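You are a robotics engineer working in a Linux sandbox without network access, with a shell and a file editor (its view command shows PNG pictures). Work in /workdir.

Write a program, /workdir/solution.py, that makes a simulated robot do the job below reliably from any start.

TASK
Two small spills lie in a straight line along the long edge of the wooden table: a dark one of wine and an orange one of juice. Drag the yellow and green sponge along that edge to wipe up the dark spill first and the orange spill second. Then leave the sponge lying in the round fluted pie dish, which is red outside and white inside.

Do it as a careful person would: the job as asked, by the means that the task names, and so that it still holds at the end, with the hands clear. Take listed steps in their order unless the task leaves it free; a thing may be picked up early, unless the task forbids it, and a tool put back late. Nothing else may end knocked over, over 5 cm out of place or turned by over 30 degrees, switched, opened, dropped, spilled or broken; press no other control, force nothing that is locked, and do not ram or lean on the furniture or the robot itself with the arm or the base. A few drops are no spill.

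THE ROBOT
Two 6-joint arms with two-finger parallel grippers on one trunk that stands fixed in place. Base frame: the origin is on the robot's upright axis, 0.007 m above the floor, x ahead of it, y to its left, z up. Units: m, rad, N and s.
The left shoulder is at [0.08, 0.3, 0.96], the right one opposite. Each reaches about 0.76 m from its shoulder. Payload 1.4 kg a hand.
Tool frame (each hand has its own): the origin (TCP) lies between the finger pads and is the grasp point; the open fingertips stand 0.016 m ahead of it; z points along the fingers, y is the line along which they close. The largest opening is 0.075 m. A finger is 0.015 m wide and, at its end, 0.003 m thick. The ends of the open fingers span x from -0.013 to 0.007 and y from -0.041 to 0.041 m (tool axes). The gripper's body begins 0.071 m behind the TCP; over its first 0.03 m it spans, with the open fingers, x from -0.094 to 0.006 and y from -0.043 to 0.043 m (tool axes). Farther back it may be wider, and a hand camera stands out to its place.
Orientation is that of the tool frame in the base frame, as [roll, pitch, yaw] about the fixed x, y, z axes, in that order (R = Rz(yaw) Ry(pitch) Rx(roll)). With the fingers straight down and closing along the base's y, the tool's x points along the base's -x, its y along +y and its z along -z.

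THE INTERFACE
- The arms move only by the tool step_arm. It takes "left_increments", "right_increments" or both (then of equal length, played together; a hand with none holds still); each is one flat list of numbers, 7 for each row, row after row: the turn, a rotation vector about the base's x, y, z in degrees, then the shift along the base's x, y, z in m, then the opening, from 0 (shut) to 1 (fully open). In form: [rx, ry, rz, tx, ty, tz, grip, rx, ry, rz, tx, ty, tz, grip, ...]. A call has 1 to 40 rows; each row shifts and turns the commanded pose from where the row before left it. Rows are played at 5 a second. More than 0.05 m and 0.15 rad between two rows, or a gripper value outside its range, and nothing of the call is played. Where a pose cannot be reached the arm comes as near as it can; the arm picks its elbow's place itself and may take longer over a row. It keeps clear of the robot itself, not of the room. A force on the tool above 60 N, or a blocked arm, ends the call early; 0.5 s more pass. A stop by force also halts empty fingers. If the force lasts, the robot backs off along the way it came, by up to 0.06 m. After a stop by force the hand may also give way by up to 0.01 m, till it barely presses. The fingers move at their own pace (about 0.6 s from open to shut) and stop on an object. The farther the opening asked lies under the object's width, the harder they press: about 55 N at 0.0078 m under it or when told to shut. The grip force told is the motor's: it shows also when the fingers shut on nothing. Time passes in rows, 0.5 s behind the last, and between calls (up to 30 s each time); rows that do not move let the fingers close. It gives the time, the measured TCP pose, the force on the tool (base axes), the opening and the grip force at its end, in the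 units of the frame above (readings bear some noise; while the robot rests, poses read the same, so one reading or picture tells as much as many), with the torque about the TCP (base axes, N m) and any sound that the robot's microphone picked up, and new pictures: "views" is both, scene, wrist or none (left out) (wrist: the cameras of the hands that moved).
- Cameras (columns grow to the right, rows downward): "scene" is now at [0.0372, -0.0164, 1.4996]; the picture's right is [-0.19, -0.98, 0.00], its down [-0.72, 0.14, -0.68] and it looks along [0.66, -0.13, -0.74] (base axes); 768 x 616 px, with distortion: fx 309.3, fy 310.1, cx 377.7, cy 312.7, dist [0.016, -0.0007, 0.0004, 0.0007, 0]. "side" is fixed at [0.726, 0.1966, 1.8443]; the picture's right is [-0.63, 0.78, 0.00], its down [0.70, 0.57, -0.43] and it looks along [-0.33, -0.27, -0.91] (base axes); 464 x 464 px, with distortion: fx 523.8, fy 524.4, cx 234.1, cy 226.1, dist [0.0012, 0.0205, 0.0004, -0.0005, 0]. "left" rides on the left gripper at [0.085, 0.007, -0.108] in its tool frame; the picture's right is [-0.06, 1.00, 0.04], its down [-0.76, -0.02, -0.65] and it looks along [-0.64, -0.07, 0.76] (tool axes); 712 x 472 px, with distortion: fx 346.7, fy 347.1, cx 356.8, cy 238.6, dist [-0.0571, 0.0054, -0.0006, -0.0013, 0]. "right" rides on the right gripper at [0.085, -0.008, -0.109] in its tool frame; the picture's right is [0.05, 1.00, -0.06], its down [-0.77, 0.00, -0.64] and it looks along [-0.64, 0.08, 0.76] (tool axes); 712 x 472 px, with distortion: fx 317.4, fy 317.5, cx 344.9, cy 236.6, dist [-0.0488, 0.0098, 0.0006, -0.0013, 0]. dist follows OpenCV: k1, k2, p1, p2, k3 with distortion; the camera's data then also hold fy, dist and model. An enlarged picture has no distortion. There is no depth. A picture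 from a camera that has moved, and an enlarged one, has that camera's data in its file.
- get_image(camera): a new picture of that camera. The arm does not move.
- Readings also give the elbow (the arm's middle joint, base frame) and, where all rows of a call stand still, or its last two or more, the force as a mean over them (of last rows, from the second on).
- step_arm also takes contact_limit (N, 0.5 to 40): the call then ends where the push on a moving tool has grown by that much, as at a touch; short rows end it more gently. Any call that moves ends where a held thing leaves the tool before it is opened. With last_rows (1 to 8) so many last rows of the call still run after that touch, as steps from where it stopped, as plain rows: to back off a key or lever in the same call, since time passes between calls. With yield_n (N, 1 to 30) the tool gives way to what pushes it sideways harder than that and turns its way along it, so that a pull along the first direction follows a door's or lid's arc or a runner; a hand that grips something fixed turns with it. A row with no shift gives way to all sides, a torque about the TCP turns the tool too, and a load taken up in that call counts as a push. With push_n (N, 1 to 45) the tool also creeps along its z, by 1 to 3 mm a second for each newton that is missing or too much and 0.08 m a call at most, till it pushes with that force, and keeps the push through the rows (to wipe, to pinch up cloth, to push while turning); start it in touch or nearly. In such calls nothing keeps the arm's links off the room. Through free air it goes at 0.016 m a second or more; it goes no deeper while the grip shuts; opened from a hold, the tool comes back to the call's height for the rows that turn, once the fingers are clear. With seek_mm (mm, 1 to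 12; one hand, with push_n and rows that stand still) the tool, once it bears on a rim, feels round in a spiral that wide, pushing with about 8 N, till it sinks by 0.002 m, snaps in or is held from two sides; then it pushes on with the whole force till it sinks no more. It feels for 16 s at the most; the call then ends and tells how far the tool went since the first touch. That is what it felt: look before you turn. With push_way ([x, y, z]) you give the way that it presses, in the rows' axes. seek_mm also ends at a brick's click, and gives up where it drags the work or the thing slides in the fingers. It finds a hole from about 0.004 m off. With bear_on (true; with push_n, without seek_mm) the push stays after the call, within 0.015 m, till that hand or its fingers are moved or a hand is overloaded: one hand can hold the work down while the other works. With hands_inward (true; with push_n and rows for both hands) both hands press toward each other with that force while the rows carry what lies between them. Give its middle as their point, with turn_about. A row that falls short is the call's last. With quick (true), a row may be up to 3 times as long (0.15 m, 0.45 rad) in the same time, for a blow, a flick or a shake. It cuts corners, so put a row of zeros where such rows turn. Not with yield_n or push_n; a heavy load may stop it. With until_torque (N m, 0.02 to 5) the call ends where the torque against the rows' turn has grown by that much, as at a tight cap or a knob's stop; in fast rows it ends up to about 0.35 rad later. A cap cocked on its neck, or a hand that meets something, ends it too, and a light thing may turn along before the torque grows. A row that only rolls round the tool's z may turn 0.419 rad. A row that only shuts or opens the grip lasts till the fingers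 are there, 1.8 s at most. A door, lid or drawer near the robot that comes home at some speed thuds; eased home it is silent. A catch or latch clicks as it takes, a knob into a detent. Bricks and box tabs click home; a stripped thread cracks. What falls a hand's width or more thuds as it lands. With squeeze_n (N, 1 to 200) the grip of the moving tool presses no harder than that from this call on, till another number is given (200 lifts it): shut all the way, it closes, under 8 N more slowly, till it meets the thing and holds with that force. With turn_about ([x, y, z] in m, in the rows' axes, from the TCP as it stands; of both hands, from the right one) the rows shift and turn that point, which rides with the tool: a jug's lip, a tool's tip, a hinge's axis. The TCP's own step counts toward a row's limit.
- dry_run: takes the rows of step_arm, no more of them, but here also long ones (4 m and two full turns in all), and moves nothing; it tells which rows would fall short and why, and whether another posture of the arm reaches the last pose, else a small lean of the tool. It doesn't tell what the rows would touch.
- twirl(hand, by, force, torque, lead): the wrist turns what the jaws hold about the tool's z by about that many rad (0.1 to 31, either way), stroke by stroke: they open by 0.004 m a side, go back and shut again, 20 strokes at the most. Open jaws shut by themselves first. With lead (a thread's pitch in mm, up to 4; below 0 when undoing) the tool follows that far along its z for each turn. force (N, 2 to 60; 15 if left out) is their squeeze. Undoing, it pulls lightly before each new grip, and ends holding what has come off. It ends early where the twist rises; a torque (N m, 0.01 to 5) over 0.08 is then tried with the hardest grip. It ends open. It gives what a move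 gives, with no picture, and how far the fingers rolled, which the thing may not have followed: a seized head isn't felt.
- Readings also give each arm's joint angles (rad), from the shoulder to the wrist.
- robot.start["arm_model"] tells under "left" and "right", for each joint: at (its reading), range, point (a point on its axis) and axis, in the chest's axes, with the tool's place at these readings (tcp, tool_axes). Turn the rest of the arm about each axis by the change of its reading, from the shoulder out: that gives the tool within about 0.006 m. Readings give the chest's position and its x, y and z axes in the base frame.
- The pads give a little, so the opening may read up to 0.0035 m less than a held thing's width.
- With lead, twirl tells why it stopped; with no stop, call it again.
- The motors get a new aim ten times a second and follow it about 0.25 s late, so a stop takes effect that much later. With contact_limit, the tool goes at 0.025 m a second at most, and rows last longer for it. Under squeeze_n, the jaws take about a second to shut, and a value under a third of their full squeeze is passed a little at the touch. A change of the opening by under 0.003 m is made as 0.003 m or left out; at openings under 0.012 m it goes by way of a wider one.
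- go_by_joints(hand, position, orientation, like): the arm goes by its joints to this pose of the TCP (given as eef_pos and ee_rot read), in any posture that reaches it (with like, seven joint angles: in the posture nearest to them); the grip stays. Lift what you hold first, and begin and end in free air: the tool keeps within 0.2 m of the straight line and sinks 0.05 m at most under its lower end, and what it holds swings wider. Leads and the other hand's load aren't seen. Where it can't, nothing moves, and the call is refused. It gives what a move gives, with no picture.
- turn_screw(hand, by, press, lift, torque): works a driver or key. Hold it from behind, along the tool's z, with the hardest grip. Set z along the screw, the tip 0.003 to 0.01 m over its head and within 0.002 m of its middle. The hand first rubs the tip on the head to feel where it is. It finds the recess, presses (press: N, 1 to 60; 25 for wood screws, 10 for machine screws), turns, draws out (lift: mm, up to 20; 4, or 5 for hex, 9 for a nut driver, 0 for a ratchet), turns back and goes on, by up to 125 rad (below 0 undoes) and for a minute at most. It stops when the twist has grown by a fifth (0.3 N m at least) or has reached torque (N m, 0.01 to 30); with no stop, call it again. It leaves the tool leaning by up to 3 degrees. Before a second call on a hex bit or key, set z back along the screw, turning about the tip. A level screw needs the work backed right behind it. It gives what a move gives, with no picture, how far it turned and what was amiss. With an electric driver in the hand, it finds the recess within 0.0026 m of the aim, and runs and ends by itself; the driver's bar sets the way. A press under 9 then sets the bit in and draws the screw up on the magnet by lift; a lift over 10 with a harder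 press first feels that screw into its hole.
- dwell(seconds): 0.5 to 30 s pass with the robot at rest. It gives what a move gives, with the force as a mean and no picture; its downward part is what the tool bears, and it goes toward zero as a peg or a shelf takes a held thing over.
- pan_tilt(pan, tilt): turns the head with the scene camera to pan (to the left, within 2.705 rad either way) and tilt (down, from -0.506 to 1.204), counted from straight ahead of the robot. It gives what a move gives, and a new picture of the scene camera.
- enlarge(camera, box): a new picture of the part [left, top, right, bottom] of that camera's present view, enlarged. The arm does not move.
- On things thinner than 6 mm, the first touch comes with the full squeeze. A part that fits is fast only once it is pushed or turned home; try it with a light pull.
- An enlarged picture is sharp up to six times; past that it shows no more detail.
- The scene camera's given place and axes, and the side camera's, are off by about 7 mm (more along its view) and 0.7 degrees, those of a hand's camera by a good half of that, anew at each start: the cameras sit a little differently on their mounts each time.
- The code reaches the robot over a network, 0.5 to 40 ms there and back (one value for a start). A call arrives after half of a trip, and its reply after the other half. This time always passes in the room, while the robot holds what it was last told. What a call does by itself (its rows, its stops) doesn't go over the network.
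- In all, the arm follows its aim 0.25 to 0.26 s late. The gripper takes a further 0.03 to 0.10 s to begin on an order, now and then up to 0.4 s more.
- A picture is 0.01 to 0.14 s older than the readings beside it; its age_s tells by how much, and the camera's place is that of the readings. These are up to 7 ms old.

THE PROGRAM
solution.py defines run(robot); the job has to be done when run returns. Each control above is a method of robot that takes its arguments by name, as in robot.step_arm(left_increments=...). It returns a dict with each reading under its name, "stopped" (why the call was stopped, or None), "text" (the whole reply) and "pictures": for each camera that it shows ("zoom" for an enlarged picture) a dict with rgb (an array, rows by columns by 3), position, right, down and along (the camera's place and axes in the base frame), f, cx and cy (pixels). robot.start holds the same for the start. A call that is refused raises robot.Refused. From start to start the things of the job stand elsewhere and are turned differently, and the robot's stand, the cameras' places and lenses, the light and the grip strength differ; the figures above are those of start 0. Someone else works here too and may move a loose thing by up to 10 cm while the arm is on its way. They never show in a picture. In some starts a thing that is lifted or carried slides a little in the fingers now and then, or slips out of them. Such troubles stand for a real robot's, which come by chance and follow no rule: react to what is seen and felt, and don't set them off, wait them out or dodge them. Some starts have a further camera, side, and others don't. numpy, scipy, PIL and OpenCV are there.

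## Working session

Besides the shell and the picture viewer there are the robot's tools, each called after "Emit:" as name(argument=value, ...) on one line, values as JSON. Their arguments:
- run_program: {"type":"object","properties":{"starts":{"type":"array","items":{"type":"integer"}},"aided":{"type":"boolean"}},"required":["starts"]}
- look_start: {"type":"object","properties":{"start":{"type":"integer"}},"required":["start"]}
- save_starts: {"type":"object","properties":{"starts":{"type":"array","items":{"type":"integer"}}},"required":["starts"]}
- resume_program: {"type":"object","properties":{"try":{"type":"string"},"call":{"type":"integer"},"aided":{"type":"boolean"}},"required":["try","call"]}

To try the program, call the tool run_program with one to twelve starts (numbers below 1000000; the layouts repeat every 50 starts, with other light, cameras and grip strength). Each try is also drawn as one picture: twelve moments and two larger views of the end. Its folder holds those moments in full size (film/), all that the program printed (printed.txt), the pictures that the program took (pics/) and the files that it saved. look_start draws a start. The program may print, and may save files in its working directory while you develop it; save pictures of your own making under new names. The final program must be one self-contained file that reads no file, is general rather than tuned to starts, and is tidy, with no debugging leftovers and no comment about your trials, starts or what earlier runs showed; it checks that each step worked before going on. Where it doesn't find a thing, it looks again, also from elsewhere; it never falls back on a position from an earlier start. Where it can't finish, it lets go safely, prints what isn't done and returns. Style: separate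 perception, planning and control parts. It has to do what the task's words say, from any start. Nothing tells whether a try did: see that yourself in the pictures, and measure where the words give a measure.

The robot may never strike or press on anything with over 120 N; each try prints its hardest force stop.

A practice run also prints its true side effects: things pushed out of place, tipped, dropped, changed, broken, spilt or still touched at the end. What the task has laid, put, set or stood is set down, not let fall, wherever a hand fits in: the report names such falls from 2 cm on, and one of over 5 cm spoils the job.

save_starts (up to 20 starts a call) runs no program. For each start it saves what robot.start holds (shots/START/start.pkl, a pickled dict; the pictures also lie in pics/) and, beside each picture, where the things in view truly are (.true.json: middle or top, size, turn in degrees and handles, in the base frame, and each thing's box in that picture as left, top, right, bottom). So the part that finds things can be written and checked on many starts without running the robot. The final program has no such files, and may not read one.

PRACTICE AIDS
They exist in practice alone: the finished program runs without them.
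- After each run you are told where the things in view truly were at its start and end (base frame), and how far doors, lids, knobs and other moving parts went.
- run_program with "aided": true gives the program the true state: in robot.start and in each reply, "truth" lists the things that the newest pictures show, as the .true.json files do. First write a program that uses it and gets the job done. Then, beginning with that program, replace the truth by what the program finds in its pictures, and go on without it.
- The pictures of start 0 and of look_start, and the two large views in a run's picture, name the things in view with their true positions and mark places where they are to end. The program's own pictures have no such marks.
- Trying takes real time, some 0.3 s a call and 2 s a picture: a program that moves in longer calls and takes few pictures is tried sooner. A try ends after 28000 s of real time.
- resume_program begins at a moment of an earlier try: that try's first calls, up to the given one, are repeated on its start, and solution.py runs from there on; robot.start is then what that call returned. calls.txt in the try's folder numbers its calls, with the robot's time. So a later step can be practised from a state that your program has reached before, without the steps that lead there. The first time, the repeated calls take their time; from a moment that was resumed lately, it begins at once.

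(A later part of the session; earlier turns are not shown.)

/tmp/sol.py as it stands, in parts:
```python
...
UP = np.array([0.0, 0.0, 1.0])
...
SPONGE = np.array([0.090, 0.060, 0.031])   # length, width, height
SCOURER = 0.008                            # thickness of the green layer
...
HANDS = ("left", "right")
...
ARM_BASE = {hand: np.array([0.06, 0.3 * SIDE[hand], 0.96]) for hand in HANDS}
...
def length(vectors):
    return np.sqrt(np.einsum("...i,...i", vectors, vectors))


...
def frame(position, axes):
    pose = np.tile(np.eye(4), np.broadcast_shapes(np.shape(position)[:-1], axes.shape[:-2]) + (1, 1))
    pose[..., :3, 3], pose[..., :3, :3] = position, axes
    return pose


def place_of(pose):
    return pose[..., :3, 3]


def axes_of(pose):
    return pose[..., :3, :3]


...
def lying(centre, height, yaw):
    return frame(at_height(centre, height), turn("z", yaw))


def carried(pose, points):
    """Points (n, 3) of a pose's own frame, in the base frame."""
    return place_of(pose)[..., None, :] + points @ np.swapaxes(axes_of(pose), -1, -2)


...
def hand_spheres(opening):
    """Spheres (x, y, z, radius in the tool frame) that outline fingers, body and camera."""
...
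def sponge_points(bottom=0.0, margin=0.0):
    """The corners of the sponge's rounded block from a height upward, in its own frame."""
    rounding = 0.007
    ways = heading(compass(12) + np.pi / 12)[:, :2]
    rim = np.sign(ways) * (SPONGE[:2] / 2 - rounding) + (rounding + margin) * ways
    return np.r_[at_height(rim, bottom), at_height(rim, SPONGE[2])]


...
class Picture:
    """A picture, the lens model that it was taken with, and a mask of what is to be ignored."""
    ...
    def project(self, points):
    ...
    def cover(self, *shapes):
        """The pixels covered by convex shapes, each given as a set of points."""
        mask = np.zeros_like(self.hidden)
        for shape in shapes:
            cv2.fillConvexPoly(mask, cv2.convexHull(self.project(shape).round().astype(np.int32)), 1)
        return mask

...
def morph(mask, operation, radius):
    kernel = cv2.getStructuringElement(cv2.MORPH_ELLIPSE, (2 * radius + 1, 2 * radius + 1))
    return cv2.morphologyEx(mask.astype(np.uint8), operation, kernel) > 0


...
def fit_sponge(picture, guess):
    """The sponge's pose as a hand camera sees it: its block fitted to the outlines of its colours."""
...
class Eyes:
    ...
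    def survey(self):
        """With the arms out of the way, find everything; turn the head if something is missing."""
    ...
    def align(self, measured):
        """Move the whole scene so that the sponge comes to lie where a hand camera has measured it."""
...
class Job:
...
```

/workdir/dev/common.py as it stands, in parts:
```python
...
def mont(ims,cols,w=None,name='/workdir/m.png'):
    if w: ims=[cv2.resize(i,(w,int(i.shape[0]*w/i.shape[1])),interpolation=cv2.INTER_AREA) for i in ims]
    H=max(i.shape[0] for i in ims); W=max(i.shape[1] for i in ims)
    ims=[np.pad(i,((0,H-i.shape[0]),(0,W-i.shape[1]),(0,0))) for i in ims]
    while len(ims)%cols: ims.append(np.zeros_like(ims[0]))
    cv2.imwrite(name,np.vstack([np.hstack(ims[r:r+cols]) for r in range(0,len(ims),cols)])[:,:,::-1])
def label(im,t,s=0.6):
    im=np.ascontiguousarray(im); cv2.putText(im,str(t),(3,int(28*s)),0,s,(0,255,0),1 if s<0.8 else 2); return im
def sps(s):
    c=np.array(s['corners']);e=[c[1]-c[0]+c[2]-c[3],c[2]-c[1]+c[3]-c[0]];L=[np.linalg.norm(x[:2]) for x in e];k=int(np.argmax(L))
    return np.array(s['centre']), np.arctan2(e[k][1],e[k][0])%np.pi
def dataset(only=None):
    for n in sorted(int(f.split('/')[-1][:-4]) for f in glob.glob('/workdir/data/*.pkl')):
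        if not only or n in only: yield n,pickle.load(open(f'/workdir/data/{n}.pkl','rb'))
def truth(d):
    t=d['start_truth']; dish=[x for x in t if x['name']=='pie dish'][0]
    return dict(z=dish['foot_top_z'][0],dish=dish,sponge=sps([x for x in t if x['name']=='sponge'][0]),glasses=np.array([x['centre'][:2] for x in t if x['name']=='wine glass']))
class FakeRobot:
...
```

```bash
cd /workdir && cat dev/common.py dev/lib0.py dev/p1.py dev/mont.py; ls runs; cat runs/013_start1/log.txt | cut -c1-260 | head -80
```

```text
import glob,pickle,json,sys,time
src=''.join(open(f).read() for f in sorted(glob.glob('/workdir/src/*.py')))
open('/tmp/sol.py','w').write(src); sys.path.insert(0,'/tmp')
from sol import *
import sol
np.set_printoptions(linewidth=200,suppress=True,precision=3)
def mont(ims,cols,w=None,name='/workdir/m.png'):
    if w: ims=[cv2.resize(i,(w,int(i.shape[0]*w/i.shape[1])),interpolation=cv2.INTER_AREA) for i in ims]
    H=max(i.shape[0] for i in ims); W=max(i.shape[1] for i in ims)
    ims=[np.pad(i,((0,H-i.shape[0]),(0,W-i.shape[1]),(0,0))) for i in ims]
    while len(ims)%cols: ims.append(np.zeros_like(ims[0]))
    cv2.imwrite(name,np.vstack([np.hstack(ims[r:r+cols]) for r in range(0,len(ims),cols)])[:,:,::-1])
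def label(im,t,s=0.6):
    im=np.ascontiguousarray(im); cv2.putText(im,str(t),(3,int(28*s)),0,s,(0,255,0),1 if s<0.8 else 2); return im
def sps(s):
    c=np.array(s['corners']);e=[c[1]-c[0]+c[2]-c[3],c[2]-c[1]+c[3]-c[0]];L=[np.linalg.norm(x[:2]) for x in e];k=int(np.argmax(L))
    return np.array(s['centre']), np.arctan2(e[k][1],e[k][0])%np.pi
def dataset(only=None):
    for n in sorted(int(f.split('/')[-1][:-4]) for f in glob.glob('/workdir/data/*.pkl')):
        if not only or n in only: yield n,pickle.load(open(f'/workdir/data/{n}.pkl','rb'))
def truth(d):
    t=d['start_truth']; dish=[x for x in t if x['name']=='pie dish'][0]
    return dict(z=dish['foot_top_z'][0],dish=dish,sponge=sps([x for x in t if x['name']=='sponge'][0]),glasses=np.array([x['centre'][:2] for x in t if x['name']=='wine glass']))
class FakeRobot:
    class Refused(Exception): pass
    def __init__(s,d): s.d=d; s.start=d['scene']
    def get_image(s,camera): return s.d['scene']
    def pan_tilt(s,**k): print('PAN'); return s.d['scene']
    def enlarge(s,**k): return s.d['table']
def hs(h):
    z=h.tool[:3,2]; lean=np.degrees(np.arccos(-z[2])); az=np.degrees(np.arctan2(z[1],z[0]))
    if h.gripped: return f"{h.hand[0].upper()}grip{lean*np.sign(z[0]+1e-9):.0f}/{abs(h.tool[0,3])*1000:.0f}"
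    m=tool_axes(az,lean).T@h.tool[:3,:3]
    return f"{h.hand[0].upper()}press az{az:.0f} l{lean:.0f} r{np.degrees(np.arctan2(m[1,0],m[0,0])):.0f}"
def ps(p): return f"({p[0,3]:.3f},{p[1,3]:.3f},{p[2,3]:.3f},{np.degrees(yaw_of(p)):.0f})"
import numpy as np, cv2, pickle, json, time
from scipy.spatial.transform import Rotation as Rot

def pose(r, h):
    return np.array(r[h+'_eef_pos']), Rot.from_euler('xyz', r[h+'_ee_rot']).as_matrix()
DOWN = np.diag([-1., 1., -1.])
def ori(az, tilt, roll=0.):
    """degrees; fingers lean towards azimuth az by tilt; roll about the tool z"""
    return (Rot.from_euler('z', az, degrees=True) * Rot.from_euler('y', -tilt, degrees=True)).as_matrix() @ DOWN @ Rot.from_euler('z', roll, degrees=True).as_matrix()
class Arm:
    def __init__(s, robot, h):
        s.robot=robot; s.h=h; s.p, s.R = pose(robot.start, h); s.g=1. if robot.start[h+'_grip_width']>0.07 else robot.start[h+'_grip_width']/0.075; s.last=robot.start
    def go(s, p=None, R=None, g=None, v=0.03, w=0.12, hold=0, quiet=False, **kw):
        p = s.p if p is None else np.array(p, float); R = s.R if R is None else R
        if g is not None: s.g=g
        rv = Rot.from_matrix(R @ s.R.T).as_rotvec(); d = p - s.p
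        n = int(max(1, np.ceil(np.linalg.norm(d)/v), np.ceil(np.linalg.norm(rv)/w)))
        rows = [list(np.degrees(rv)/n)+list(d/n)+[s.g]]*n + [[0]*6+[s.g]]*hold
        for i in range(0,len(rows),40):
            r = s.robot.step_arm(**{s.h+'_increments':[float(x) for row in rows[i:i+40] for x in row]}, **kw)
        s.p, s.R = p, R; s.last=r
        mp, mR = pose(r, s.h)
        if not quiet: print(f"t={r['t']:.1f}", s.h, 'cmd', p.round(4), 'err', ((mp-p)*1000).round(1), 'rot', np.degrees(Rot.from_matrix(mR@R.T).as_rotvec()).round(1), 'F', r[s.h+'_force'], 'w', r[s.h+'_grip_width'], r[s.h+'_grip_force'], r['stopped'])
        return r
def save(name, r):
    pickle.dump(r, open(name+'.pkl','wb'))
def sp(r):
    for t in r.get('truth',[]):
        if t['name']=='sponge': return t
def zoom(robot, X, half=0.13, cam='scene'):
    p=robot.start['pictures'][cam]; d=np.array(X)-p['position']; z=d@p['along']
    u=p['cx']+p['f']*(d@p['right'])/z; v=p['cy']+p['f']*(d@p['down'])/z; h=half*p['f']/z
    r=robot.enlarge(camera=cam,box=[int(max(0,u-h)),int(max(0,v-h*.8)),int(u+h),int(v+h*.8)]); print('   ',sp(r)); return r
def sps(s):
    c=np.array(s['corners']);e=[c[1]-c[0],c[2]-c[1]];L=[np.linalg.norm(x[:2]) for x in e];k=int(np.argmax(L))
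    return np.array(s['centre']), (np.degrees(np.arctan2(e[k][1],e[k][0]))+60)%180-60
def zoom(robot, X, half=0.13, cam='scene'):
    p=robot.start['pictures'][cam]; d=np.array(X)-p['position']; z=d@p['along']
    u=p['cx']+p['f']*(d@p['right'])/z; v=p['cy']+p['f']*(d@p['down'])/z; h=half*p['f']/z
    H,W=p['rgb'].shape[:2]
    r=robot.enlarge(camera=cam,box=[int(max(0,u-h)),int(max(0,v-h*.8)),int(min(W,u+h)),int(min(H,v+h*.8))]); s=sp(r)
    if s: print('    sponge',*sps(s),s['top_z'],[c[2] for c in s['corners']]); return sps(s)
class Arm2(Arm):
    def to(s,p=None,R=None,**kw):
        p0,R0=s.p,s.R
        s.p,s.R=pose(s.last,s.h)
        return s.go(p0 if p is None else p,R0 if R is None else R,**kw)
from common import *
for n,d in dataset([int(a) for a in sys.argv[1:]]):
    t=truth(d); J=Job(FakeRobot(d)); t0=time.time(); J.eyes.survey(); sc=J.scene
    J.eyes.align(lying(t['sponge'][0],t['z'],t['sponge'][1]))
    o=f'{n} g{len(sc.glasses)} '; hold=None; k=0
    try:
      for k in range(16):
        P=Planner(sc,J.holds)
        m=P.take() if hold is None else P.proceed(hold,tool)
        h=m.hold; c=P.space.arm_cost(h.hand,m.sponges@h.tool,h.opening(m.purpose=='wipe')).max()
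        if m.purpose=='take': hold=h; tool=shifted(m.sponges[0]@h.tool,h.gripped*CARRY*UP); o+=f'| {hs(h)} {c:.1f}'
        elif m.purpose=='wipe':
            tool=shifted(m.sponges[-1]@h.tool,h.gripped*CARRY*UP); sp=sc.spills[0]
            r=P.stand_aside(h,tool,J.eyes.viewpoint()) if h.gripped else None
            o+=f" wipe(y{np.degrees(yaw_of(m.sponges[0])-sp.area.yaw)%180:.0f} {sp.area.to_local(place_of(m.sponges[0]))[0]:.2f}) {c:.1f}"; sc.spills.pop(0)
            if r is None: hold=None; sc.sponge=m.sponges[-1]; o+=' letgo '
            else: tool=r[-1]
        elif m.purpose=='set aside': hold=None; sc.sponge=m.sponges[0]; o+=f' aside{ps(sc.sponge)} {c:.1f} '
        else:
            s=m.sponges[-1]; o+=f' place off{length(place_of(s)[:2]-sc.dish.centre):.2f} tilt{np.degrees(np.arccos(s[2,2])):.0f} {c:.1f}'; break
    except Setback as e: o+=' !!! '+str(e)
    print(o,f'[{(time.time()-t0)/(k+1):.1f}s]',flush=True)
import sys,cv2,numpy as np
# usage: mont.py cols width files...
cols=int(sys.argv[1]); w=int(sys.argv[2]); fs=sys.argv[3:]
ims=[]
for f in fs:
    im=cv2.imread(f); im=cv2.resize(im,(w,int(im.shape[0]*w/im.shape[1])),interpolation=cv2.INTER_AREA)
    cv2.putText(im,'/'.join(f.replace('/pics','').split('/')[-2:])[-30:],(3,14),0,0.45,(0,255,0),1); ims.append(im)
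while len(ims)%cols: ims.append(np.zeros_like(ims[-1]))
rows=[]
for r in range(0,len(ims),cols):
    h=max(i.shape[0] for i in ims[r:r+cols]); rows.append(np.hstack([np.pad(i,((0,h-i.shape[0]),(0,0),(0,0))) for i in ims[r:r+cols]]))
cv2.imwrite('/workdir/m.png',np.vstack(rows))
003_start0
004_start23
005_start26
005_start4
006_start26
006_start4
007_start0
007_start1
007_start10
007_start11
007_start2
007_start3
007_start4
007_start5
007_start6
007_start7
007_start8
007_start9
008_start12
008_start13
008_start14
008_start15
008_start16
008_start17
008_start18
008_start19
008_start52
008_start53
008_start57
008_start58
009_start20
009_start21
009_start22
009_start23
009_start24
009_start25
009_start26
009_start27
009_start28
009_start29
009_start30
009_start31
010_start32
010_start33
010_start34
010_start35
010_start36
010_start37
010_start38
010_start39
010_start56
010_start74
010_start80
010_start81
011_start0
012_start0
013_start1
013_start11
013_start14
013_start5
    t=2.3 left at [0.205 0.503 1.059] err [ 2. -1. -1.] rot [-0.5 -0.1 -0.8] F [0.8, -1.4, -0.6] w 0.075 0.1
    t=5.3 right at [ 0.201 -0.503  1.057] err [-2.  2. -3.] rot [ 0.3  0.5 -0. ] F [0.6, 1.9, -2.2] w 0.075 0.0
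  pic0 get_image scene truth [0.545, -0.092, 0.923] 19 top 0.939
  pic1 enlarge scene truth [0.545, -0.092, 0.923] 19 top 0.939
  scene h 0.900 shift [0. 0.] sponge (0.555,-0.088,0.900,18) dish [0.668 0.185] 0.134 glasses [ 0.633 -0.205] [0.454 0.42 ] [('wine', array([0.457, 0.028]), array([0., 0.]), array([0.034, 0.032])), ('juice', array([0.439, 0.196]), array([0., 0.]), array([0.031
take Rgrip42/0 ['(0.555,-0.088,0.900,18)'] via ['(0.203,-0.505,1.060,125)', '(0.203,-0.505,1.060,125)', '(0.524,-0.098,0.987,18)']
    t=12.1 right at [ 0.521 -0.103  0.987] err [-2. -4.  0.] rot [-0.   0.1 -0.9] F [-4.2, -3.0, -2.4] w 0.075 0.1
  pic2 get_image right truth [0.545, -0.092, 0.923] 19 top 0.939
  measured (0.546,-0.093,0.909,19) expected (0.555,-0.088,0.900,18)
  pic3 enlarge scene truth [0.545, -0.092, 0.923] 19 top 0.939
  scene h 0.900 shift [0. 0.] sponge (0.555,-0.088,0.900,18) dish [0.668 0.185] 0.134 glasses [ 0.633 -0.205] [0.454 0.42 ] [('wine', array([0.457, 0.028]), array([0., 0.]), array([0.034, 0.032])), ('juice', array([0.439, 0.196]), array([0., 0.]), array([0.031
    t=13.7 right at [ 0.532 -0.098  0.968] err [ 0. -1.  6.] rot [ 0.2 -0.5 -0.8] F [0.4, 0.2, 1.9] w 0.075 0.0
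    t=14.7 right at [ 0.532 -0.098  0.963] err [-1. -1.  7.] rot [ 0.2 -0.5 -0.7] F [0.3, -0.2, 1.5] w 0.075 0.0
    t=16.0 right at [ 0.542 -0.094  0.933] err [-4. -1. -1.] rot [-0.3  0.4 -0.5] F [-4.2, -1.3, -0.6] w 0.075 0.0
    t=17.0 right at [ 0.547 -0.092  0.935] err [-2.  0.  1.] rot [-0.1 -0.  -0.6] F [-6.2, -1.9, -0.8] w 0.075 0.1
    t=18.5 right at [ 0.549 -0.091  0.936] err [-0.  0.  2.] rot [ 0.  -0.5 -0.3] F [-4.2, -1.1, 0.2] w 0.0371 6.0
    t=19.7 right at [ 0.545 -0.093  0.946] err [ -2.  -0. -12.] rot [-0.6  0.9 -0.2] F [0.9, 0.3, -3.4] w 0.0369 5.3
wipe Rgrip42/0 ['(0.475,-0.137,0.909,21)', '(0.454,0.062,0.909,21)', '(0.438,0.060,0.909,21)', '(0.449,-0.049,0.909,21)'] via ['(0.546,-0.093,0.959,19)', '(0.546,-0.093,0.959,19)', '(0.475,-0.137,0.959,21)']
    t=22.8 right at [ 0.475 -0.136  0.955] err [ 0.  2. -3.] rot [-0.3  0.8 -0.2] F [5.4, 3.0, 2.2] w 0.0369 5.2
    t=31.0 right at [ 0.45  -0.027  0.933] err [17. 32. 31.] rot [ 6.8 -5.8  1.3] F [2.7, 5.4, 4.6] w 0.0371 5.6
    t=32.5 right at [ 0.446 -0.047  0.947] err [ -3.   2. -12.] rot [-0.1  1.6  0.1] F [-1.7, -0.8, -3.1] w 0.0369 5.5
    t=33.9 right at [ 0.466 -0.101  0.952] err [-0.  1. -7.] rot [-0.5  1.1 -0.6] F [3.8, 2.4, 0.2] w 0.0369 5.5
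  pic4 enlarge scene truth [0.463, -0.098, 0.936] 20 top 0.955
  scene h 0.909 shift [-0.001 -0.006] sponge (0.546,-0.093,0.909,19) dish [0.657 0.176] 0.132 glasses [ 0.623 -0.208] [0.445 0.407] [ 0.388 -0.114] [('wine', array([0.45 , 0.021]), array([0., 0.]), array([0.034, 0.032])), ('juice', array([0.432, 0.187]), array
The wine spill is wiped up.
  spill visible True [('juice', array([0., 0.]), array([0.031, 0.028]))]
Setback: there is no way on with the sponge.
    t=37.7 right at [ 0.466 -0.1    0.936] err [ 4.  3. 10.] rot [ 0.7 -1.3  0.1] F [1.4, 0.7, 4.3] w 0.0371 5.5
    t=39.1 right at [ 0.464 -0.101  0.933] err [2. 2. 7.] rot [ 0.4 -0.9 -0. ] F [-0.5, -0.1, 1.7] w 0.075 0.0
    t=41.2 right at [ 0.433 -0.113  0.988] err [ 0. -0. -8.] rot [-0.4  0.9  0.4] F [1.0, -0.5, -2.1] w 0.075 0.1
    t=45.5 right at [ 0.204 -0.503  1.059] err [ 1.  2. -1.] rot [-0.2  0.4 -0.4] F [0.6, 2.9, -3.2] w 0.075 0.1
  pic5 enlarge scene truth [0.463, -0.099, 0.923] 21 top 0.939
  spill visible True [('juice', array([0., 0.]), array([0.031, 0.028]))]
  scene h 0.909 shift [-0.001 -0.006] sponge (0.461,-0.100,0.909,20) dish [0.657 0.176] 0.132 glasses [ 0.388 -0.114] [ 0.621 -0.208] [0.445 0.407] [('juice', array([0.432, 0.187]), array([0., 0.]), array([0.031, 0.028]))]
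take Lpin(az90 l53 r-88) ['(0.461,-0.100,0.909,20)'] via ['(0.203,0.505,1.060,55)', '(0.464,0.193,1.021,39)', '(0.444,-0.053,1.000,19)']
    t=52.5 left at [ 0.443 -0.049  1.001] err [-2.  4.  1.] rot [ 0.4 -0.2  0.1] F [-5.2, 2.1, -0.6] w 0.075 0.1
  pic6 get_image left truth [0.463, -0.099, 0.923] 21 top 0.939
  measured (0.451,-0.113,0.919,20) expected (0.461,-0.100,0.909,20)
  pic7 enlarge scene truth [0.463, -0.099, 0.923] 21 top 0.939
  scene h 0.909 shift [-0.001 -0.006] sponge (0.461,-0.100,0.909,20) dish [0.657 0.176] 0.132 glasses [0.445 0.407] [ 0.621 -0.21 ] [('juice', array([0.432, 0.187]), array([0., 0.]), array([0.031, 0.028]))]
    t=54.3 left at [ 0.437 -0.084  0.982] err [-4.  3.  2.] rot [-0.  -0.  -0.1] F [-1.3, 2.5, 0.5] w 0.0 45.1
    t=55.3 left at [ 0.444 -0.086  0.981] err [-1.  3.  2.] rot [-0.3 -0.3  0.1] F [-9.0, 5.4, -1.1] w 0.0 45.5
    t=57.1 left at [ 0.445 -0.097  0.95 ] err [ 4. -2. 27.] rot [-3.2 -2.4 -0.5] F [-5.1, 4.3, 5.2] w 0.0 45.4
set aside Lpin(az90 l53 r-88) ['(0.408,-0.020,0.919,6)'] via ['(0.447,-0.104,0.955,18)', '(0.447,-0.104,0.955,18)', '(0.407,-0.010,0.955,5)']
    t=61.5 left at [ 0.405 -0.006  0.928] err [ 1. -2. -4.] rot [0.1 0.1 0.3] F [2.7, -2.1, -1.6] w 0.0 45.0
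    t=63.5 left at [0.399 0.031 0.978] err [-2. -1. -7.] rot [0.5 0.8 0.2] F [-1.1, -0.9, -2.8] w 0.0 45.3
    t=68.5 left at [0.206 0.503 1.058] err [ 3. -2. -2.] rot [-0.1 -0.6 -0.4] F [1.2, -2.0, -1.5] w 0.0745 0.0
  pic8 enlarge scene truth [0.446, -0.061, 0.94] 20 top 0.972
  pic9 pan_tilt None truth [0.446, -0.061, 0.94] 20 top 0.972
  pic10 enlarge scene truth [0.446, -0.061, 0.94] 20 top 0.972
  pic11 pan_tilt None truth [0.446, -0.061, 0.94] 20 top 0.972
  pic12 enlarge scene truth [0.446, -0.061, 0.94] 20 top 0.972
  pic13 pan_tilt None truth [0.446, -0.061, 0.94] 20 top 0.972
  pic14 enlarge scene truth [0.446, -0.061, 0.94] 20 top 0.972
  pic15 pan_tilt None truth [0.446, -0.061, 0.94] 20 top 0.972
  pic16 enlarge scene truth [0.446, -0.061, 0.94] 20 top 0.972
Setback: the sponge could not be found.
  pic17 enlarge scene truth [0.446, -0.061, 0.94] 20 top 0.972
  pic18 pan_tilt None truth [0.446, -0.061, 0.94] 20 top 0.972
  pic19 enlarge scene truth [0.446, -0.061, 0.94] 20 top 0.972
  pic20 pan_tilt None truth [0.446, -0.061, 0.94] 20 top 0.972
  pic21 enlarge scene truth [0.446, -0.061, 0.94] 20 top 0.972
  pic22 pan_tilt None truth [0.446, -0.061, 0.94] 20 top 0.972
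  pic23 enlarge scene truth [0.446, -0.061, 0.94] 20 top 0.972
  pic24 pan_tilt None truth [0.446, -0.061, 0.94] 20 top 0.972
  pic25 enlarge scene truth [0.446, -0.061, 0.94] 20 top 0.972
Setback: the sponge could not be found.
  pic26 enlarge scene truth [0.446, -0.061, 0.94] 20 top 0.972
  pic27 pan_tilt None truth [0.446, -0.061, 0.94] 20 top 0.972
  pic28 enlarge scene truth [0.446, -0.061, 0.94] 20 top 0.972
  pic29 pan_tilt None truth [0.446, -0.061, 0.94] 20 top 0.972
  pic30 enlarge scene truth [0.446, -0.061, 0.94] 20 top 0.972
  pic31 pan_tilt None truth [0.446, -0.061, 0.94] 20 top 0.972
  pic32 enlarge scene truth [0.446, -0.061, 0.94] 20 top 0.972
  pic33 pan_tilt None truth [0.446, -0.061, 0.94] 20 top 0.972
  pic34 enlarge scene truth [0.446, -0.061, 0.94] 20 top 0.972
Setback: the sponge could not be found.
  pic35 enlarge scene truth [0.446, -0.061, 0.94] 20 top 0.972
  pic36 pan_tilt None truth [0.446, -0.061, 0.94] 20 top 0.972
  pic37 enlarge scene truth [0.446, -0.061, 0.94] 20 top 0.972
```

```bash
cd /workdir && cat > dev/h1.py <<'E'
from common import *
ims=[]
for r in sys.argv[1:]:
    S=pickle.load(open(f'/workdir/runs/{r}/shots.pkl','rb'))
    for i,s in enumerate(S):
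        for hand in HANDS:
            if hand in s['pictures']:
                p=Picture(s['pictures'][hand]); q=s['reply']
                tool=frame(q[hand+'_eef_pos'],Rotation.from_euler('xyz',q[hand+'_ee_rot']).as_matrix())
                spheres=hand_spheres(q[hand+'_grip_width']); fingers = spheres[spheres[:, 2] > -0.05]
                p.hidden |= morph(p.cover(*(carried(tool, fingers[side * fingers[:, 1] > 0, :3]) for side in (-1, 1))), cv2.MORPH_DILATE, 14)
                seen=fit_sponge(p,s['scene']['sponge'])
                im=p.rgb.copy()
                tr=[x for x in (s['truth'] or []) if x['name']=='sponge']
                def draw(pose,col):
                    for b in (0,SPONGE[2]-SCOURER):
                        cv2.polylines(im,[cv2.convexHull(p.project(carried(pose,sponge_points(b))).round().astype(np.int32))],True,col,1)
                if tr:
                    c,y=sps(tr[0]); T=lying(c,tr[0]['top_z']-SPONGE[2],y); draw(T,(0,0,255))
                if seen is not None:
                    draw(seen,(255,0,0))
                    tilt=Rotation.from_rotvec(np.cross(axes_of(seen)[:,2],UP))
                    print(r,i,hand,'raw',place_of(seen),'tilt',np.degrees(tilt.as_rotvec()),'corr',place_of(tool) + tilt.apply(place_of(seen) - place_of(tool)),'true',place_of(T) if tr else None)
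                ims.append(label(im,f'{r} {i}'))
mont(ims[:6],2)
E
OMP_NUM_THREADS=1 python dev/h1.py 013_start1 013_start14 013_start11
```

```text
013_start1 2 right raw [ 0.542 -0.096  0.907] tilt [ 2.237 -2.96   0.   ] corr [ 0.546 -0.093  0.909] true [ 0.545 -0.092  0.908]
013_start1 6 left raw [ 0.455 -0.112  0.919] tilt [-0.818  3.134  0.   ] corr [ 0.451 -0.113  0.919] true [ 0.463 -0.099  0.908]
013_start14 2 left raw [ 0.582 -0.067  0.915] tilt [-4.762 -5.142  0.   ] corr [ 0.589 -0.073  0.925] true [ 0.585 -0.057  0.892]
013_start14 5 left raw [ 0.583 -0.074  0.924] tilt [ 2.6    3.086 -0.   ] corr [ 0.578 -0.069  0.921] true [ 0.585 -0.057  0.892]
013_start11 2 right raw [ 0.74  -0.139  0.913] tilt [-2.896  2.279  0.   ] corr [ 0.736 -0.143  0.912] true [ 0.735 -0.146  0.907]
```

View /workdir/m.png

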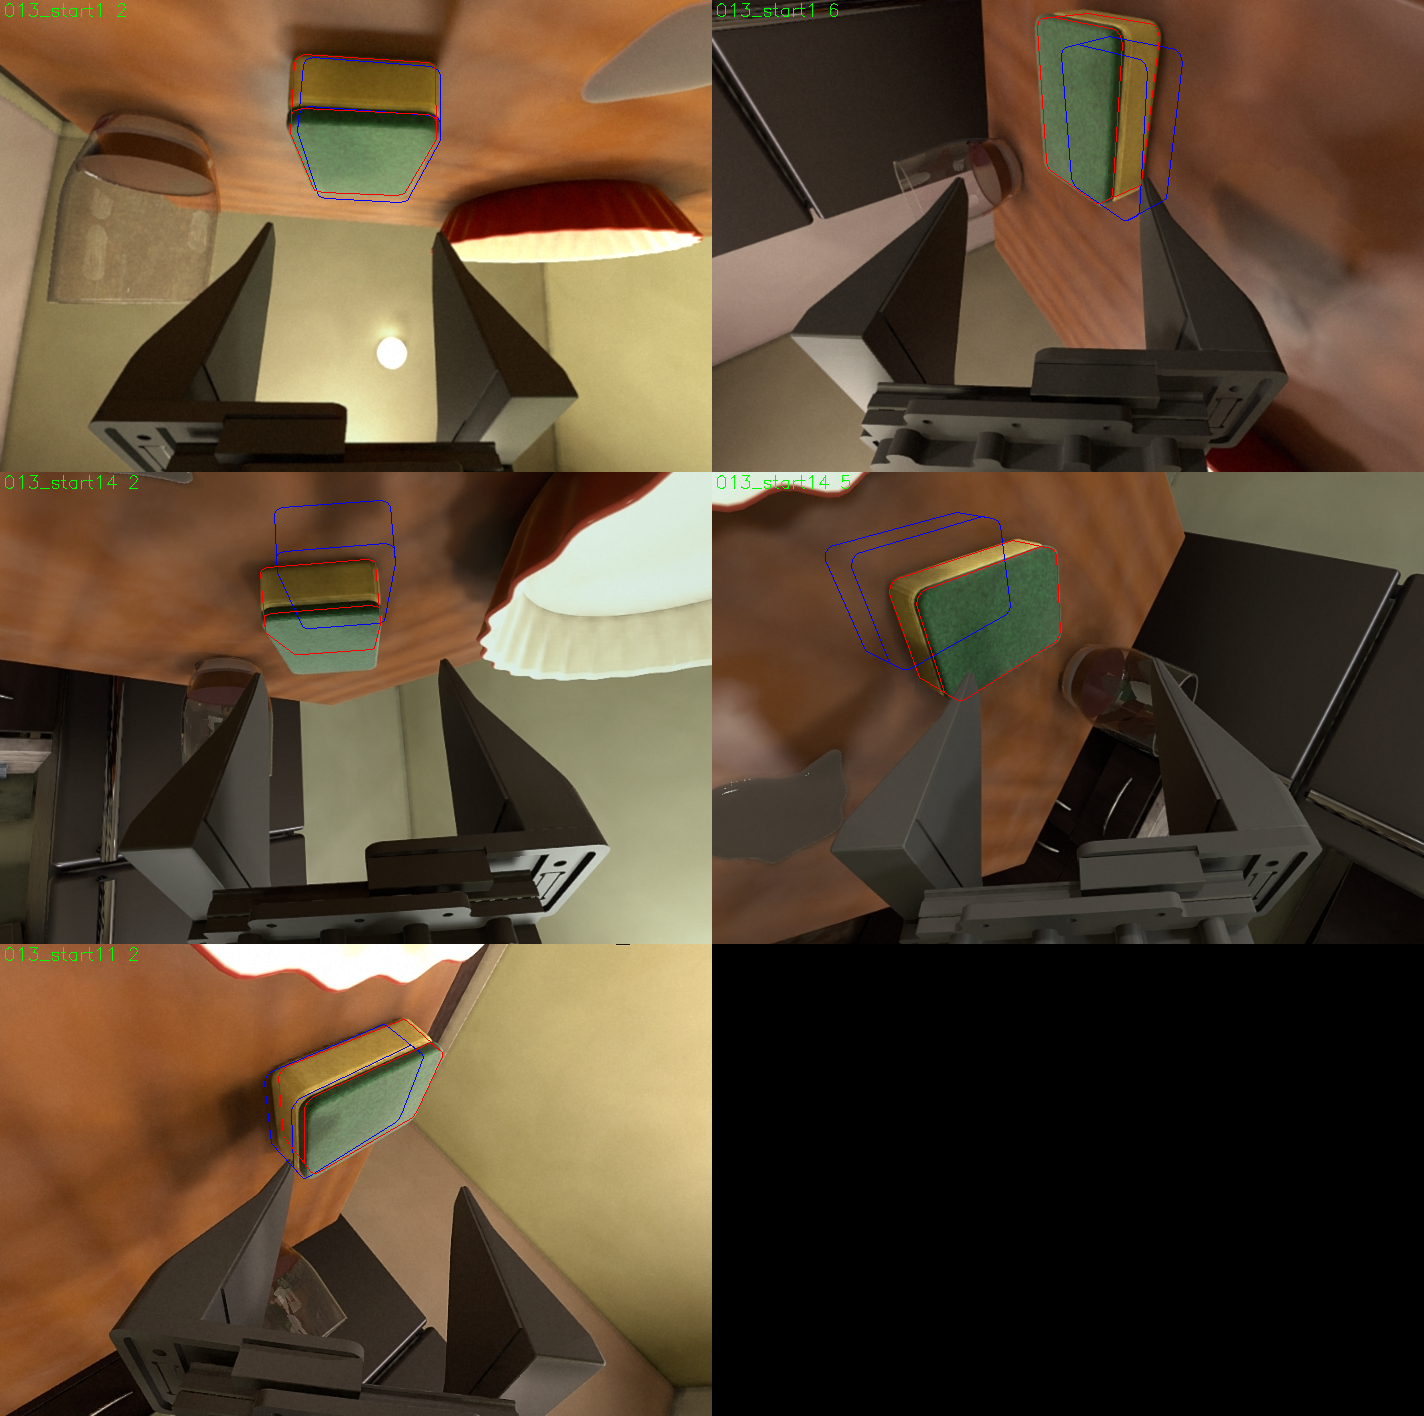

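```bash
cd /workdir && cut -c1-230 runs/013_start14/log.txt | head -34; cut -c1-230 runs/013_start11/log.txt | head -24; ls runs/013_start11 runs/013_start11/film; python - <<'E'
import pickle
for r in (1,14,11):
    S=pickle.load(open(f'/workdir/runs/013_start{r}/shots.pkl','rb'))
    print([x for x in S[0]['truth'] if x['name']=='sponge'])
E
```

```text
    t=3.0 left at [0.203 0.502 1.058] err [ 0. -3. -2.] rot [-0.3  0.2  0. ] F [-1.6, -4.7, -5.4] w 0.075 0.1
    t=5.9 right at [ 0.203 -0.499  1.056] err [-0.  6. -4.] rot [ 0.2  0.7 -0.1] F [-1.9, 2.8, -4.2] w 0.075 0.0
  pic0 get_image scene truth [0.585, -0.057, 0.908] 138 top 0.923
  pic1 enlarge scene truth [0.585, -0.057, 0.908] 138 top 0.923
  scene h 0.900 shift [0. 0.] sponge (0.570,-0.044,0.900,139) dish [0.651 0.166] 0.133 glasses [ 0.584 -0.19 ] [0.422 0.401] [('wine', array([0.428, 0.006]), array([0., 0.]), array([0.035, 0.033])), ('juice', array([0.419, 0.164])
take Lgrip42/20 ['(0.570,-0.044,0.900,139)'] via ['(0.203,0.505,1.060,55)', '(0.203,0.505,1.060,55)', '(0.530,-0.009,0.987,139)']
    t=13.4 left at [ 0.531 -0.007  0.994] err [1. 2. 7.] rot [-0.1 -0.4  0.4] F [-2.8, 1.2, -0.8] w 0.075 0.1
  pic2 get_image left truth [0.585, -0.057, 0.908] 138 top 0.923
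  measured (0.589,-0.073,0.925,139) expected (0.570,-0.044,0.900,139)
  pic3 enlarge scene truth [0.585, -0.057, 0.908] 138 top 0.923
  scene h 0.900 shift [0. 0.] sponge (0.570,-0.044,0.900,139) dish [0.651 0.166] 0.133 glasses [0.422 0.401] [ 0.584 -0.19 ] [('wine', array([0.428, 0.006]), array([0., 0.]), array([0.035, 0.033])), ('juice', array([0.419, 0.164])
Setback: the hand has no room at the sponge.
    t=15.8 left at [0.505 0.013 1.045] err [ -0.  -2. -11.] rot [0.7 1.1 0.1] F [1.7, -2.1, -1.0] w 0.075 0.0
    t=19.9 left at [0.201 0.505 1.06 ] err [-3.  0.  0.] rot [ 0.  -0.1 -0.2] F [-0.7, -3.8, -5.8] w 0.075 0.1
  pic4 enlarge scene truth [0.585, -0.057, 0.908] 138 top 0.923
  spill visible True [('wine', array([0., 0.]), array([0.035, 0.033]))]
  scene h 0.925 shift [ 0.041 -0.032] sponge (0.589,-0.073,0.925,139) dish [0.665 0.128] 0.127 glasses [ 0.6   -0.213] [0.446 0.353] [('wine', array([ 0.453, -0.025]), array([0., 0.]), array([0.035, 0.033])), ('juice', array([0.44
take Lpin(az0 l53 r88) ['(0.589,-0.073,0.925,139)'] via ['(0.203,0.505,1.060,55)', '(0.203,0.505,1.060,55)', '(0.552,-0.040,1.016,50)']
    t=27.3 left at [ 0.551 -0.038  1.024] err [-1.  2.  8.] rot [-0.6 -0.5  0.4] F [-4.2, 3.0, -1.3] w 0.075 0.0
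  pic5 get_image left truth [0.585, -0.057, 0.908] 138 top 0.923
  measured (0.578,-0.069,0.921,138) expected (0.589,-0.073,0.925,139)
  pic6 enlarge scene truth [0.585, -0.057, 0.908] 138 top 0.923
  scene h 0.925 shift [ 0.041 -0.032] sponge (0.589,-0.073,0.925,139) dish [0.665 0.128] 0.127 glasses [0.446 0.353] [ 0.6   -0.213] [('wine', array([ 0.453, -0.025]), array([0., 0.]), array([0.035, 0.033])), ('juice', array([0.44
    t=28.9 left at [ 0.557 -0.05   0.992] err [-0.  1. 10.] rot [-0.4 -0.6  0.6] F [0.0, 0.6, 2.6] w 0.0 37.0
    t=29.8 left at [ 0.557 -0.05   0.984] err [-0.  2.  9.] rot [-0.2 -0.5  0.6] F [0.3, 0.7, 2.1] w 0.0 36.8
    t=31.5 left at [ 0.563 -0.056  0.95 ] err [ 6. -2. 35.] rot [-2.4 -4.   0.4] F [-5.6, 4.9, 3.7] w 0.0 37.8
set aside Lpin(az0 l53 r88) ['(0.430,-0.136,0.921,123)'] via ['(0.570,-0.063,0.958,49)', '(0.570,-0.063,0.958,49)', '(0.425,-0.128,0.958,35)']
    t=36.9 left at [ 0.428 -0.115  0.929] err [14.  1. 10.] rot [-0.8 -2.7  2.1] F [4.0, -2.9, 0.7] w 0.0 37.0
    t=39.0 left at [ 0.406 -0.087  0.984] err [ 1. -2. -2.] rot [-0.  -0.4  0.2] F [3.0, -3.9, 1.2] w 0.0 36.8
    t=45.9 left at [0.202 0.504 1.059] err [-1. -1. -1.] rot [-0.4  0.6 -0.4] F [1.4, -0.5, -1.0] w 0.0748 0.1
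  pic7 enlarge scene truth [0.549, -0.097, 0.924] 127 top 0.956
  pic8 pan_tilt None truth [0.549, -0.097, 0.924] 127 top 0.956
  pic9 enlarge scene truth [0.549, -0.097, 0.924] 127 top 0.956
  pic10 pan_tilt None truth [0.549, -0.097, 0.924] 127 top 0.956
    t=3.0 left at [0.201 0.504 1.059] err [-2. -0. -1.] rot [-0.2  0.5  0.4] F [1.2, -1.0, 0.6] w 0.075 0.0
    t=5.9 right at [ 0.2   -0.504  1.059] err [-4.  1. -1.] rot [0.  0.5 0.3] F [0.9, 0.5, 0.7] w 0.075 0.0
  pic0 get_image scene truth [0.735, -0.146, 0.922] 11 top 0.938
  pic1 enlarge scene truth [0.735, -0.146, 0.922] 11 top 0.938
  scene h 0.900 shift [0. 0.] sponge (0.731,-0.145,0.900,11) dish [0.67 0.07] 0.131 glasses [ 0.678 -0.333] [0.573 0.338] [('wine', array([ 0.462, -0.103]), array([0., 0.]), array([0.036, 0.034])), ('juice', array([0.458, 0.057]),
take Rpin(az150 l53 r68) ['(0.731,-0.145,0.900,11)'] via ['(0.203,-0.505,1.060,125)', '(0.203,-0.505,1.060,125)', '(0.684,-0.129,0.991,85)']
    t=13.2 right at [ 0.681 -0.129  0.997] err [-3. -0.  6.] rot [ 0.2 -0.3  0.3] F [-7.3, -3.2, -2.5] w 0.075 0.1
  pic2 get_image right truth [0.735, -0.146, 0.922] 11 top 0.938
  measured (0.736,-0.143,0.912,13) expected (0.731,-0.145,0.900,11)
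  pic3 enlarge scene truth [0.735, -0.146, 0.922] 11 top 0.938
  scene h 0.900 shift [0. 0.] sponge (0.731,-0.145,0.900,11) dish [0.669 0.071] 0.13 glasses [ 0.678 -0.333] [0.573 0.338] [('wine', array([ 0.462, -0.103]), array([0., 0.]), array([0.036, 0.034])), ('juice', array([0.458, 0.057])
    t=14.8 right at [ 0.709 -0.133  0.98 ] err [-1.  2.  7.] rot [ 0.2 -1.2 -0.3] F [-9.0, -3.5, -2.4] w 0.0 38.2
    t=15.7 right at [ 0.709 -0.134  0.976] err [-1.  3.  9.] rot [ 0.2 -1.  -0.3] F [3.3, 1.8, 2.5] w 0.0 38.0
    t=16.6 right at [ 0.71  -0.136  0.971] err [-1.  2.  6.] rot [ 0.2 -0.7 -0.4] F [0.6, 0.6, 1.8] w 0.0 38.6
    t=18.6 right at [ 0.722 -0.135  0.952] err [ 9.  9. 47.] rot [ 1.9 -6.1 -0.1] F [-3.8, 0.0, 5.6] w 0.0 37.8
set aside Rpin(az150 l53 r68) ['(0.595,-0.144,0.912,15)'] via ['(0.681,-0.164,0.948,96)', '(0.681,-0.164,0.948,96)', '(0.586,-0.142,0.948,89)']
    t=23.8 right at [ 0.586 -0.146  0.927] err [16. -0. 15.] rot [ 1.3 -3.9 -0.7] F [5.4, 0.9, 1.2] w 0.0 38.2
    t=26.2 right at [ 0.552 -0.136  0.981] err [ 3. -0. -2.] rot [-0.  -0.   0.5] F [4.1, 1.7, 1.1] w 0.0 38.4
    t=29.9 right at [ 0.203 -0.505  1.058] err [-0. -1. -2.] rot [-0.  -0.3 -0.1] F [-0.8, 3.6, -5.5] w 0.075 0.0
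  pic4 enlarge scene truth [0.652, -0.172, 0.954] 98 top 1.001
  pic5 pan_tilt None truth [0.652, -0.172, 0.954] 98 top 1.001
  pic6 enlarge scene truth [0.652, -0.172, 0.954] 98 top 1.001
  pic7 pan_tilt None truth [0.652, -0.172, 0.954] 98 top 1.001
  pic8 enlarge scene truth [0.652, -0.172, 0.954] 98 top 1.001
runs/013_start11:
calls.txt
film
film.png
log.txt
pics
printed.txt
shots.pkl
solution.py

runs/013_start11/film:
00_0s.png
01_19s.png
02_35s.png
03_42s.png
04_49s.png
05_56s.png
06_65s.png
07_72s.png
08_80s.png
09_87s.png
10_96s.png
11_101s.png
[{'name': 'sponge', 'centre': [0.545, -0.092, 0.923], 'corners': [[0.493, -0.078, 0.924], [0.512, -0.135, 0.91], [0.597, -0.105, 0.91], [0.578, -0.049, 0.91]], 'top_z': 0.939}]
[{'name': 'sponge', 'centre': [0.585, -0.057, 0.908], 'corners': [[0.531, -0.05, 0.895], [0.598, -0.11, 0.895], [0.638, -0.065, 0.895], [0.571, -0.005, 0.908]], 'top_z': 0.923}]
[{'name': 'sponge', 'centre': [0.735, -0.146, 0.922], 'corners': [[0.685, -0.126, 0.909], [0.697, -0.184, 0.923], [0.785, -0.167, 0.935], [0.773, -0.108, 0.909]], 'top_z': 0.938}]
```

```bash
cd /workdir && cat > dev/l1.py <<'E'
from common import *
for n,d in dataset():
    if n>=50: continue
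    t=truth(d); c,y=t['sponge']; o=f'{n:2d} sponge {c[:2]} yaw {np.degrees(y):4.0f} '
    for h in HANDS:
        v=c[:2]-ARM_BASE[h][:2]; o+=f' {h[0]} {length(v):.3f} rel {(np.degrees(y-np.arctan2(v[1],v[0]))+90)%180-90:4.0f}'
    J=Job(FakeRobot(d)); J.eyes.survey(); J.eyes.align(lying(t['sponge'][0],t['z'],t['sponge'][1]))
    o+=' | spills '+' '.join('/'.join(f'{length(s.area.centre-ARM_BASE[h][:2]):.2f}' for h in HANDS) for s in J.scene.spills)
    o+=' | dish '+'/'.join(f'{length(J.scene.dish.centre-ARM_BASE[h][:2]):.2f}' for h in HANDS)+f' | glass {length(t["glasses"]-c[:2]).min():.2f} tableyaw {np.degrees(J.scene.table.yaw):.0f}'
    print(o)
E
OMP_NUM_THREADS=1 python dev/l1.py
```

```text
 0 sponge [ 0.485 -0.246] yaw   84  l 0.692 rel  -44 r 0.428 rel   77 | spills 0.54/0.45 0.45/0.55 | dish 0.65/0.71 | glass 0.12 tableyaw 86
 1 sponge [ 0.545 -0.092] yaw   19  l 0.624 rel   58 r 0.528 rel   -4 | spills 0.48/0.50 0.39/0.61 | dish 0.61/0.76 | glass 0.13 tableyaw 96
 4 sponge [ 0.732 -0.092] yaw  161  l 0.778 rel   12 r 0.703 rel  -36 | spills 0.52/0.46 0.42/0.55 | dish 0.58/0.72 | glass 0.21 tableyaw 94
 5 sponge [ 0.597 -0.134] yaw  161  l 0.690 rel   20 r 0.562 rel  -37 | spills 0.50/0.41 0.41/0.53 | dish 0.62/0.71 | glass 0.17 tableyaw 86
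 6 sponge [0.609 0.137] yaw  174  l 0.573 rel   11 r 0.702 rel  -44 | spills 0.66/0.65 0.75/0.60 | dish 0.60/0.37 | glass 0.12 tableyaw 88
 9 sponge [ 0.688 -0.048] yaw  100  l 0.718 rel  -51 r 0.677 rel   78 | spills 0.46/0.51 0.38/0.62 | dish 0.58/0.79 | glass 0.13 tableyaw 97
10 sponge [ 0.523 -0.086] yaw    2  l 0.603 rel   42 r 0.510 rel  -23 | spills 0.49/0.53 0.41/0.63 | dish 0.59/0.78 | glass 0.16 tableyaw 96
11 sponge [ 0.735 -0.146] yaw   11  l 0.809 rel   45 r 0.692 rel   -2 | spills 0.57/0.45 0.47/0.54 | dish 0.66/0.72 | glass 0.20 tableyaw 90
12 sponge [0.359 0.1  ] yaw   96  l 0.360 rel  -50 r 0.499 rel   43 | spills 0.65/0.66 0.74/0.60 | dish 0.58/0.38 | glass 0.19 tableyaw 91
13 sponge [ 0.656 -0.087] yaw  164  l 0.711 rel   17 r 0.633 rel  -35 | spills 0.48/0.53 0.43/0.66 | dish 0.66/0.77 | glass 0.15 tableyaw 84
14 sponge [ 0.585 -0.057] yaw  138  l 0.635 rel   -8 r 0.579 rel  -67 | spills 0.49/0.48 0.40/0.58 | dish 0.62/0.76 | glass 0.15 tableyaw 93
15 sponge [ 0.727 -0.054] yaw  109  l 0.755 rel  -43 r 0.711 rel   89 | spills 0.49/0.50 0.40/0.60 | dish 0.63/0.77 | glass 0.20 tableyaw 93
16 sponge [ 0.61  -0.056] yaw  114  l 0.655 rel  -33 r 0.602 rel  -90 | spills 0.52/0.54 0.46/0.65 | dish 0.66/0.80 | glass 0.17 tableyaw 89
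17 sponge [ 0.748 -0.079] yaw   94  l 0.785 rel  -57 r 0.723 rel   76 | spills 0.50/0.50 0.41/0.60 | dish 0.61/0.78 | glass 0.13 tableyaw 93
18 sponge [ 0.824 -0.159] yaw   52  l 0.891 rel   83 r 0.777 rel   42 | spills 0.61/0.59 0.55/0.68 | dish 0.78/0.86 | glass 0.13 tableyaw 89
19 sponge [ 0.673 -0.159] yaw   45  l 0.766 rel   81 r 0.629 rel   32 | spills 0.59/0.42 0.47/0.49 | dish 0.65/0.72 | glass 0.20 tableyaw 94
20 sponge [ 0.603 -0.155] yaw   27  l 0.708 rel   67 r 0.562 rel   12 | spills 0.57/0.45 0.47/0.54 | dish 0.63/0.71 | glass 0.13 tableyaw 90
21 sponge [ 0.589 -0.043] yaw   17  l 0.630 rel   50 r 0.588 rel   -9 | spills 0.48/0.53 0.40/0.64 | dish 0.59/0.79 | glass 0.12 tableyaw 96
22 sponge [ 0.561 -0.029] yaw   57  l 0.599 rel   90 r 0.570 rel   28 | spills 0.46/0.49 0.37/0.60 | dish 0.57/0.77 | glass 0.12 tableyaw 93
23 sponge [ 0.51  -0.075] yaw   27  l 0.586 rel   67 r 0.503 rel    1 | spills 0.46/0.48 0.40/0.60 | dish 0.59/0.72 | glass 0.14 tableyaw 83
24 sponge [0.399 0.057] yaw    7  l 0.417 rel   43 r 0.492 rel  -39 | spills 0.68/0.66 0.78/0.62 | dish 0.66/0.41 | glass 0.18 tableyaw 92
25 sponge [ 0.515 -0.205] yaw   42  l 0.680 rel  -90 r 0.465 rel   30 | spills 0.51/0.46 0.42/0.56 | dish 0.62/0.76 | glass 0.13 tableyaw 95
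26 sponge [ 0.717 -0.109] yaw   43  l 0.774 rel   75 r 0.684 rel   27 | spills 0.53/0.49 0.45/0.60 | dish 0.64/0.75 | glass 0.16 tableyaw 88
27 sponge [ 0.639 -0.201] yaw    6  l 0.766 rel   47 r 0.587 rel   -4 | spills 0.50/0.45 0.42/0.56 | dish 0.63/0.70 | glass 0.11 tableyaw 84
28 sponge [ 0.697 -0.155] yaw  173  l 0.783 rel   28 r 0.653 rel  -20 | spills 0.50/0.45 0.41/0.57 | dish 0.63/0.72 | glass 0.14 tableyaw 88
29 sponge [ 0.652 -0.125] yaw   56  l 0.729 rel  -89 r 0.617 rel   39 | spills 0.51/0.48 0.43/0.59 | dish 0.64/0.74 | glass 0.12 tableyaw 88
30 sponge [0.427 0.121] yaw   71  l 0.408 rel  -83 r 0.559 rel   23 | spills 0.65/0.75 0.73/0.70 | dish 0.58/0.49 | glass 0.20 tableyaw 95
31 sponge [0.384 0.268] yaw  114  l 0.326 rel  -60 r 0.654 rel   54 | spills 0.61/0.80 0.66/0.72 | dish 0.55/0.52 | glass 0.14 tableyaw 97
32 sponge [ 0.544 -0.053] yaw   75  l 0.599 rel  -69 r 0.543 rel   48 | spills 0.50/0.46 0.42/0.58 | dish 0.58/0.72 | glass 0.22 tableyaw 88
33 sponge [ 0.487 -0.127] yaw   40  l 0.604 rel   85 r 0.461 rel   18 | spills 0.45/0.49 0.36/0.60 | dish 0.57/0.77 | glass 0.12 tableyaw 94
34 sponge [ 0.664 -0.088] yaw   12  l 0.718 rel   45 r 0.640 rel   -7 | spills 0.53/0.52 0.45/0.62 | dish 0.67/0.77 | glass 0.10 tableyaw 93
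35 sponge [ 0.64  -0.093] yaw   96  l 0.701 rel  -49 r 0.616 rel   77 | spills 0.52/0.44 0.44/0.55 | dish 0.62/0.73 | glass 0.18 tableyaw 86
36 sponge [0.56  0.018] yaw   87  l 0.574 rel  -64 r 0.593 rel   54 | spills 0.49/0.49 0.40/0.60 | dish 0.59/0.78 | glass 0.23 tableyaw 94
37 sponge [ 0.577 -0.027] yaw  161  l 0.612 rel   14 r 0.585 rel  -46 | spills 0.48/0.49 0.39/0.59 | dish 0.60/0.75 | glass 0.18 tableyaw 96
38 sponge [ 0.596 -0.25 ] yaw    8  l 0.768 rel   54 r 0.538 rel    3 | spills 0.62/0.38 0.51/0.45 | dish 0.66/0.65 | glass 0.15 tableyaw 86
39 sponge [ 0.599 -0.068] yaw  132  l 0.653 rel  -14 r 0.587 rel  -71 | spills 0.45/0.50 0.36/0.60 | dish 0.53/0.76 | glass 0.11 tableyaw 94
```

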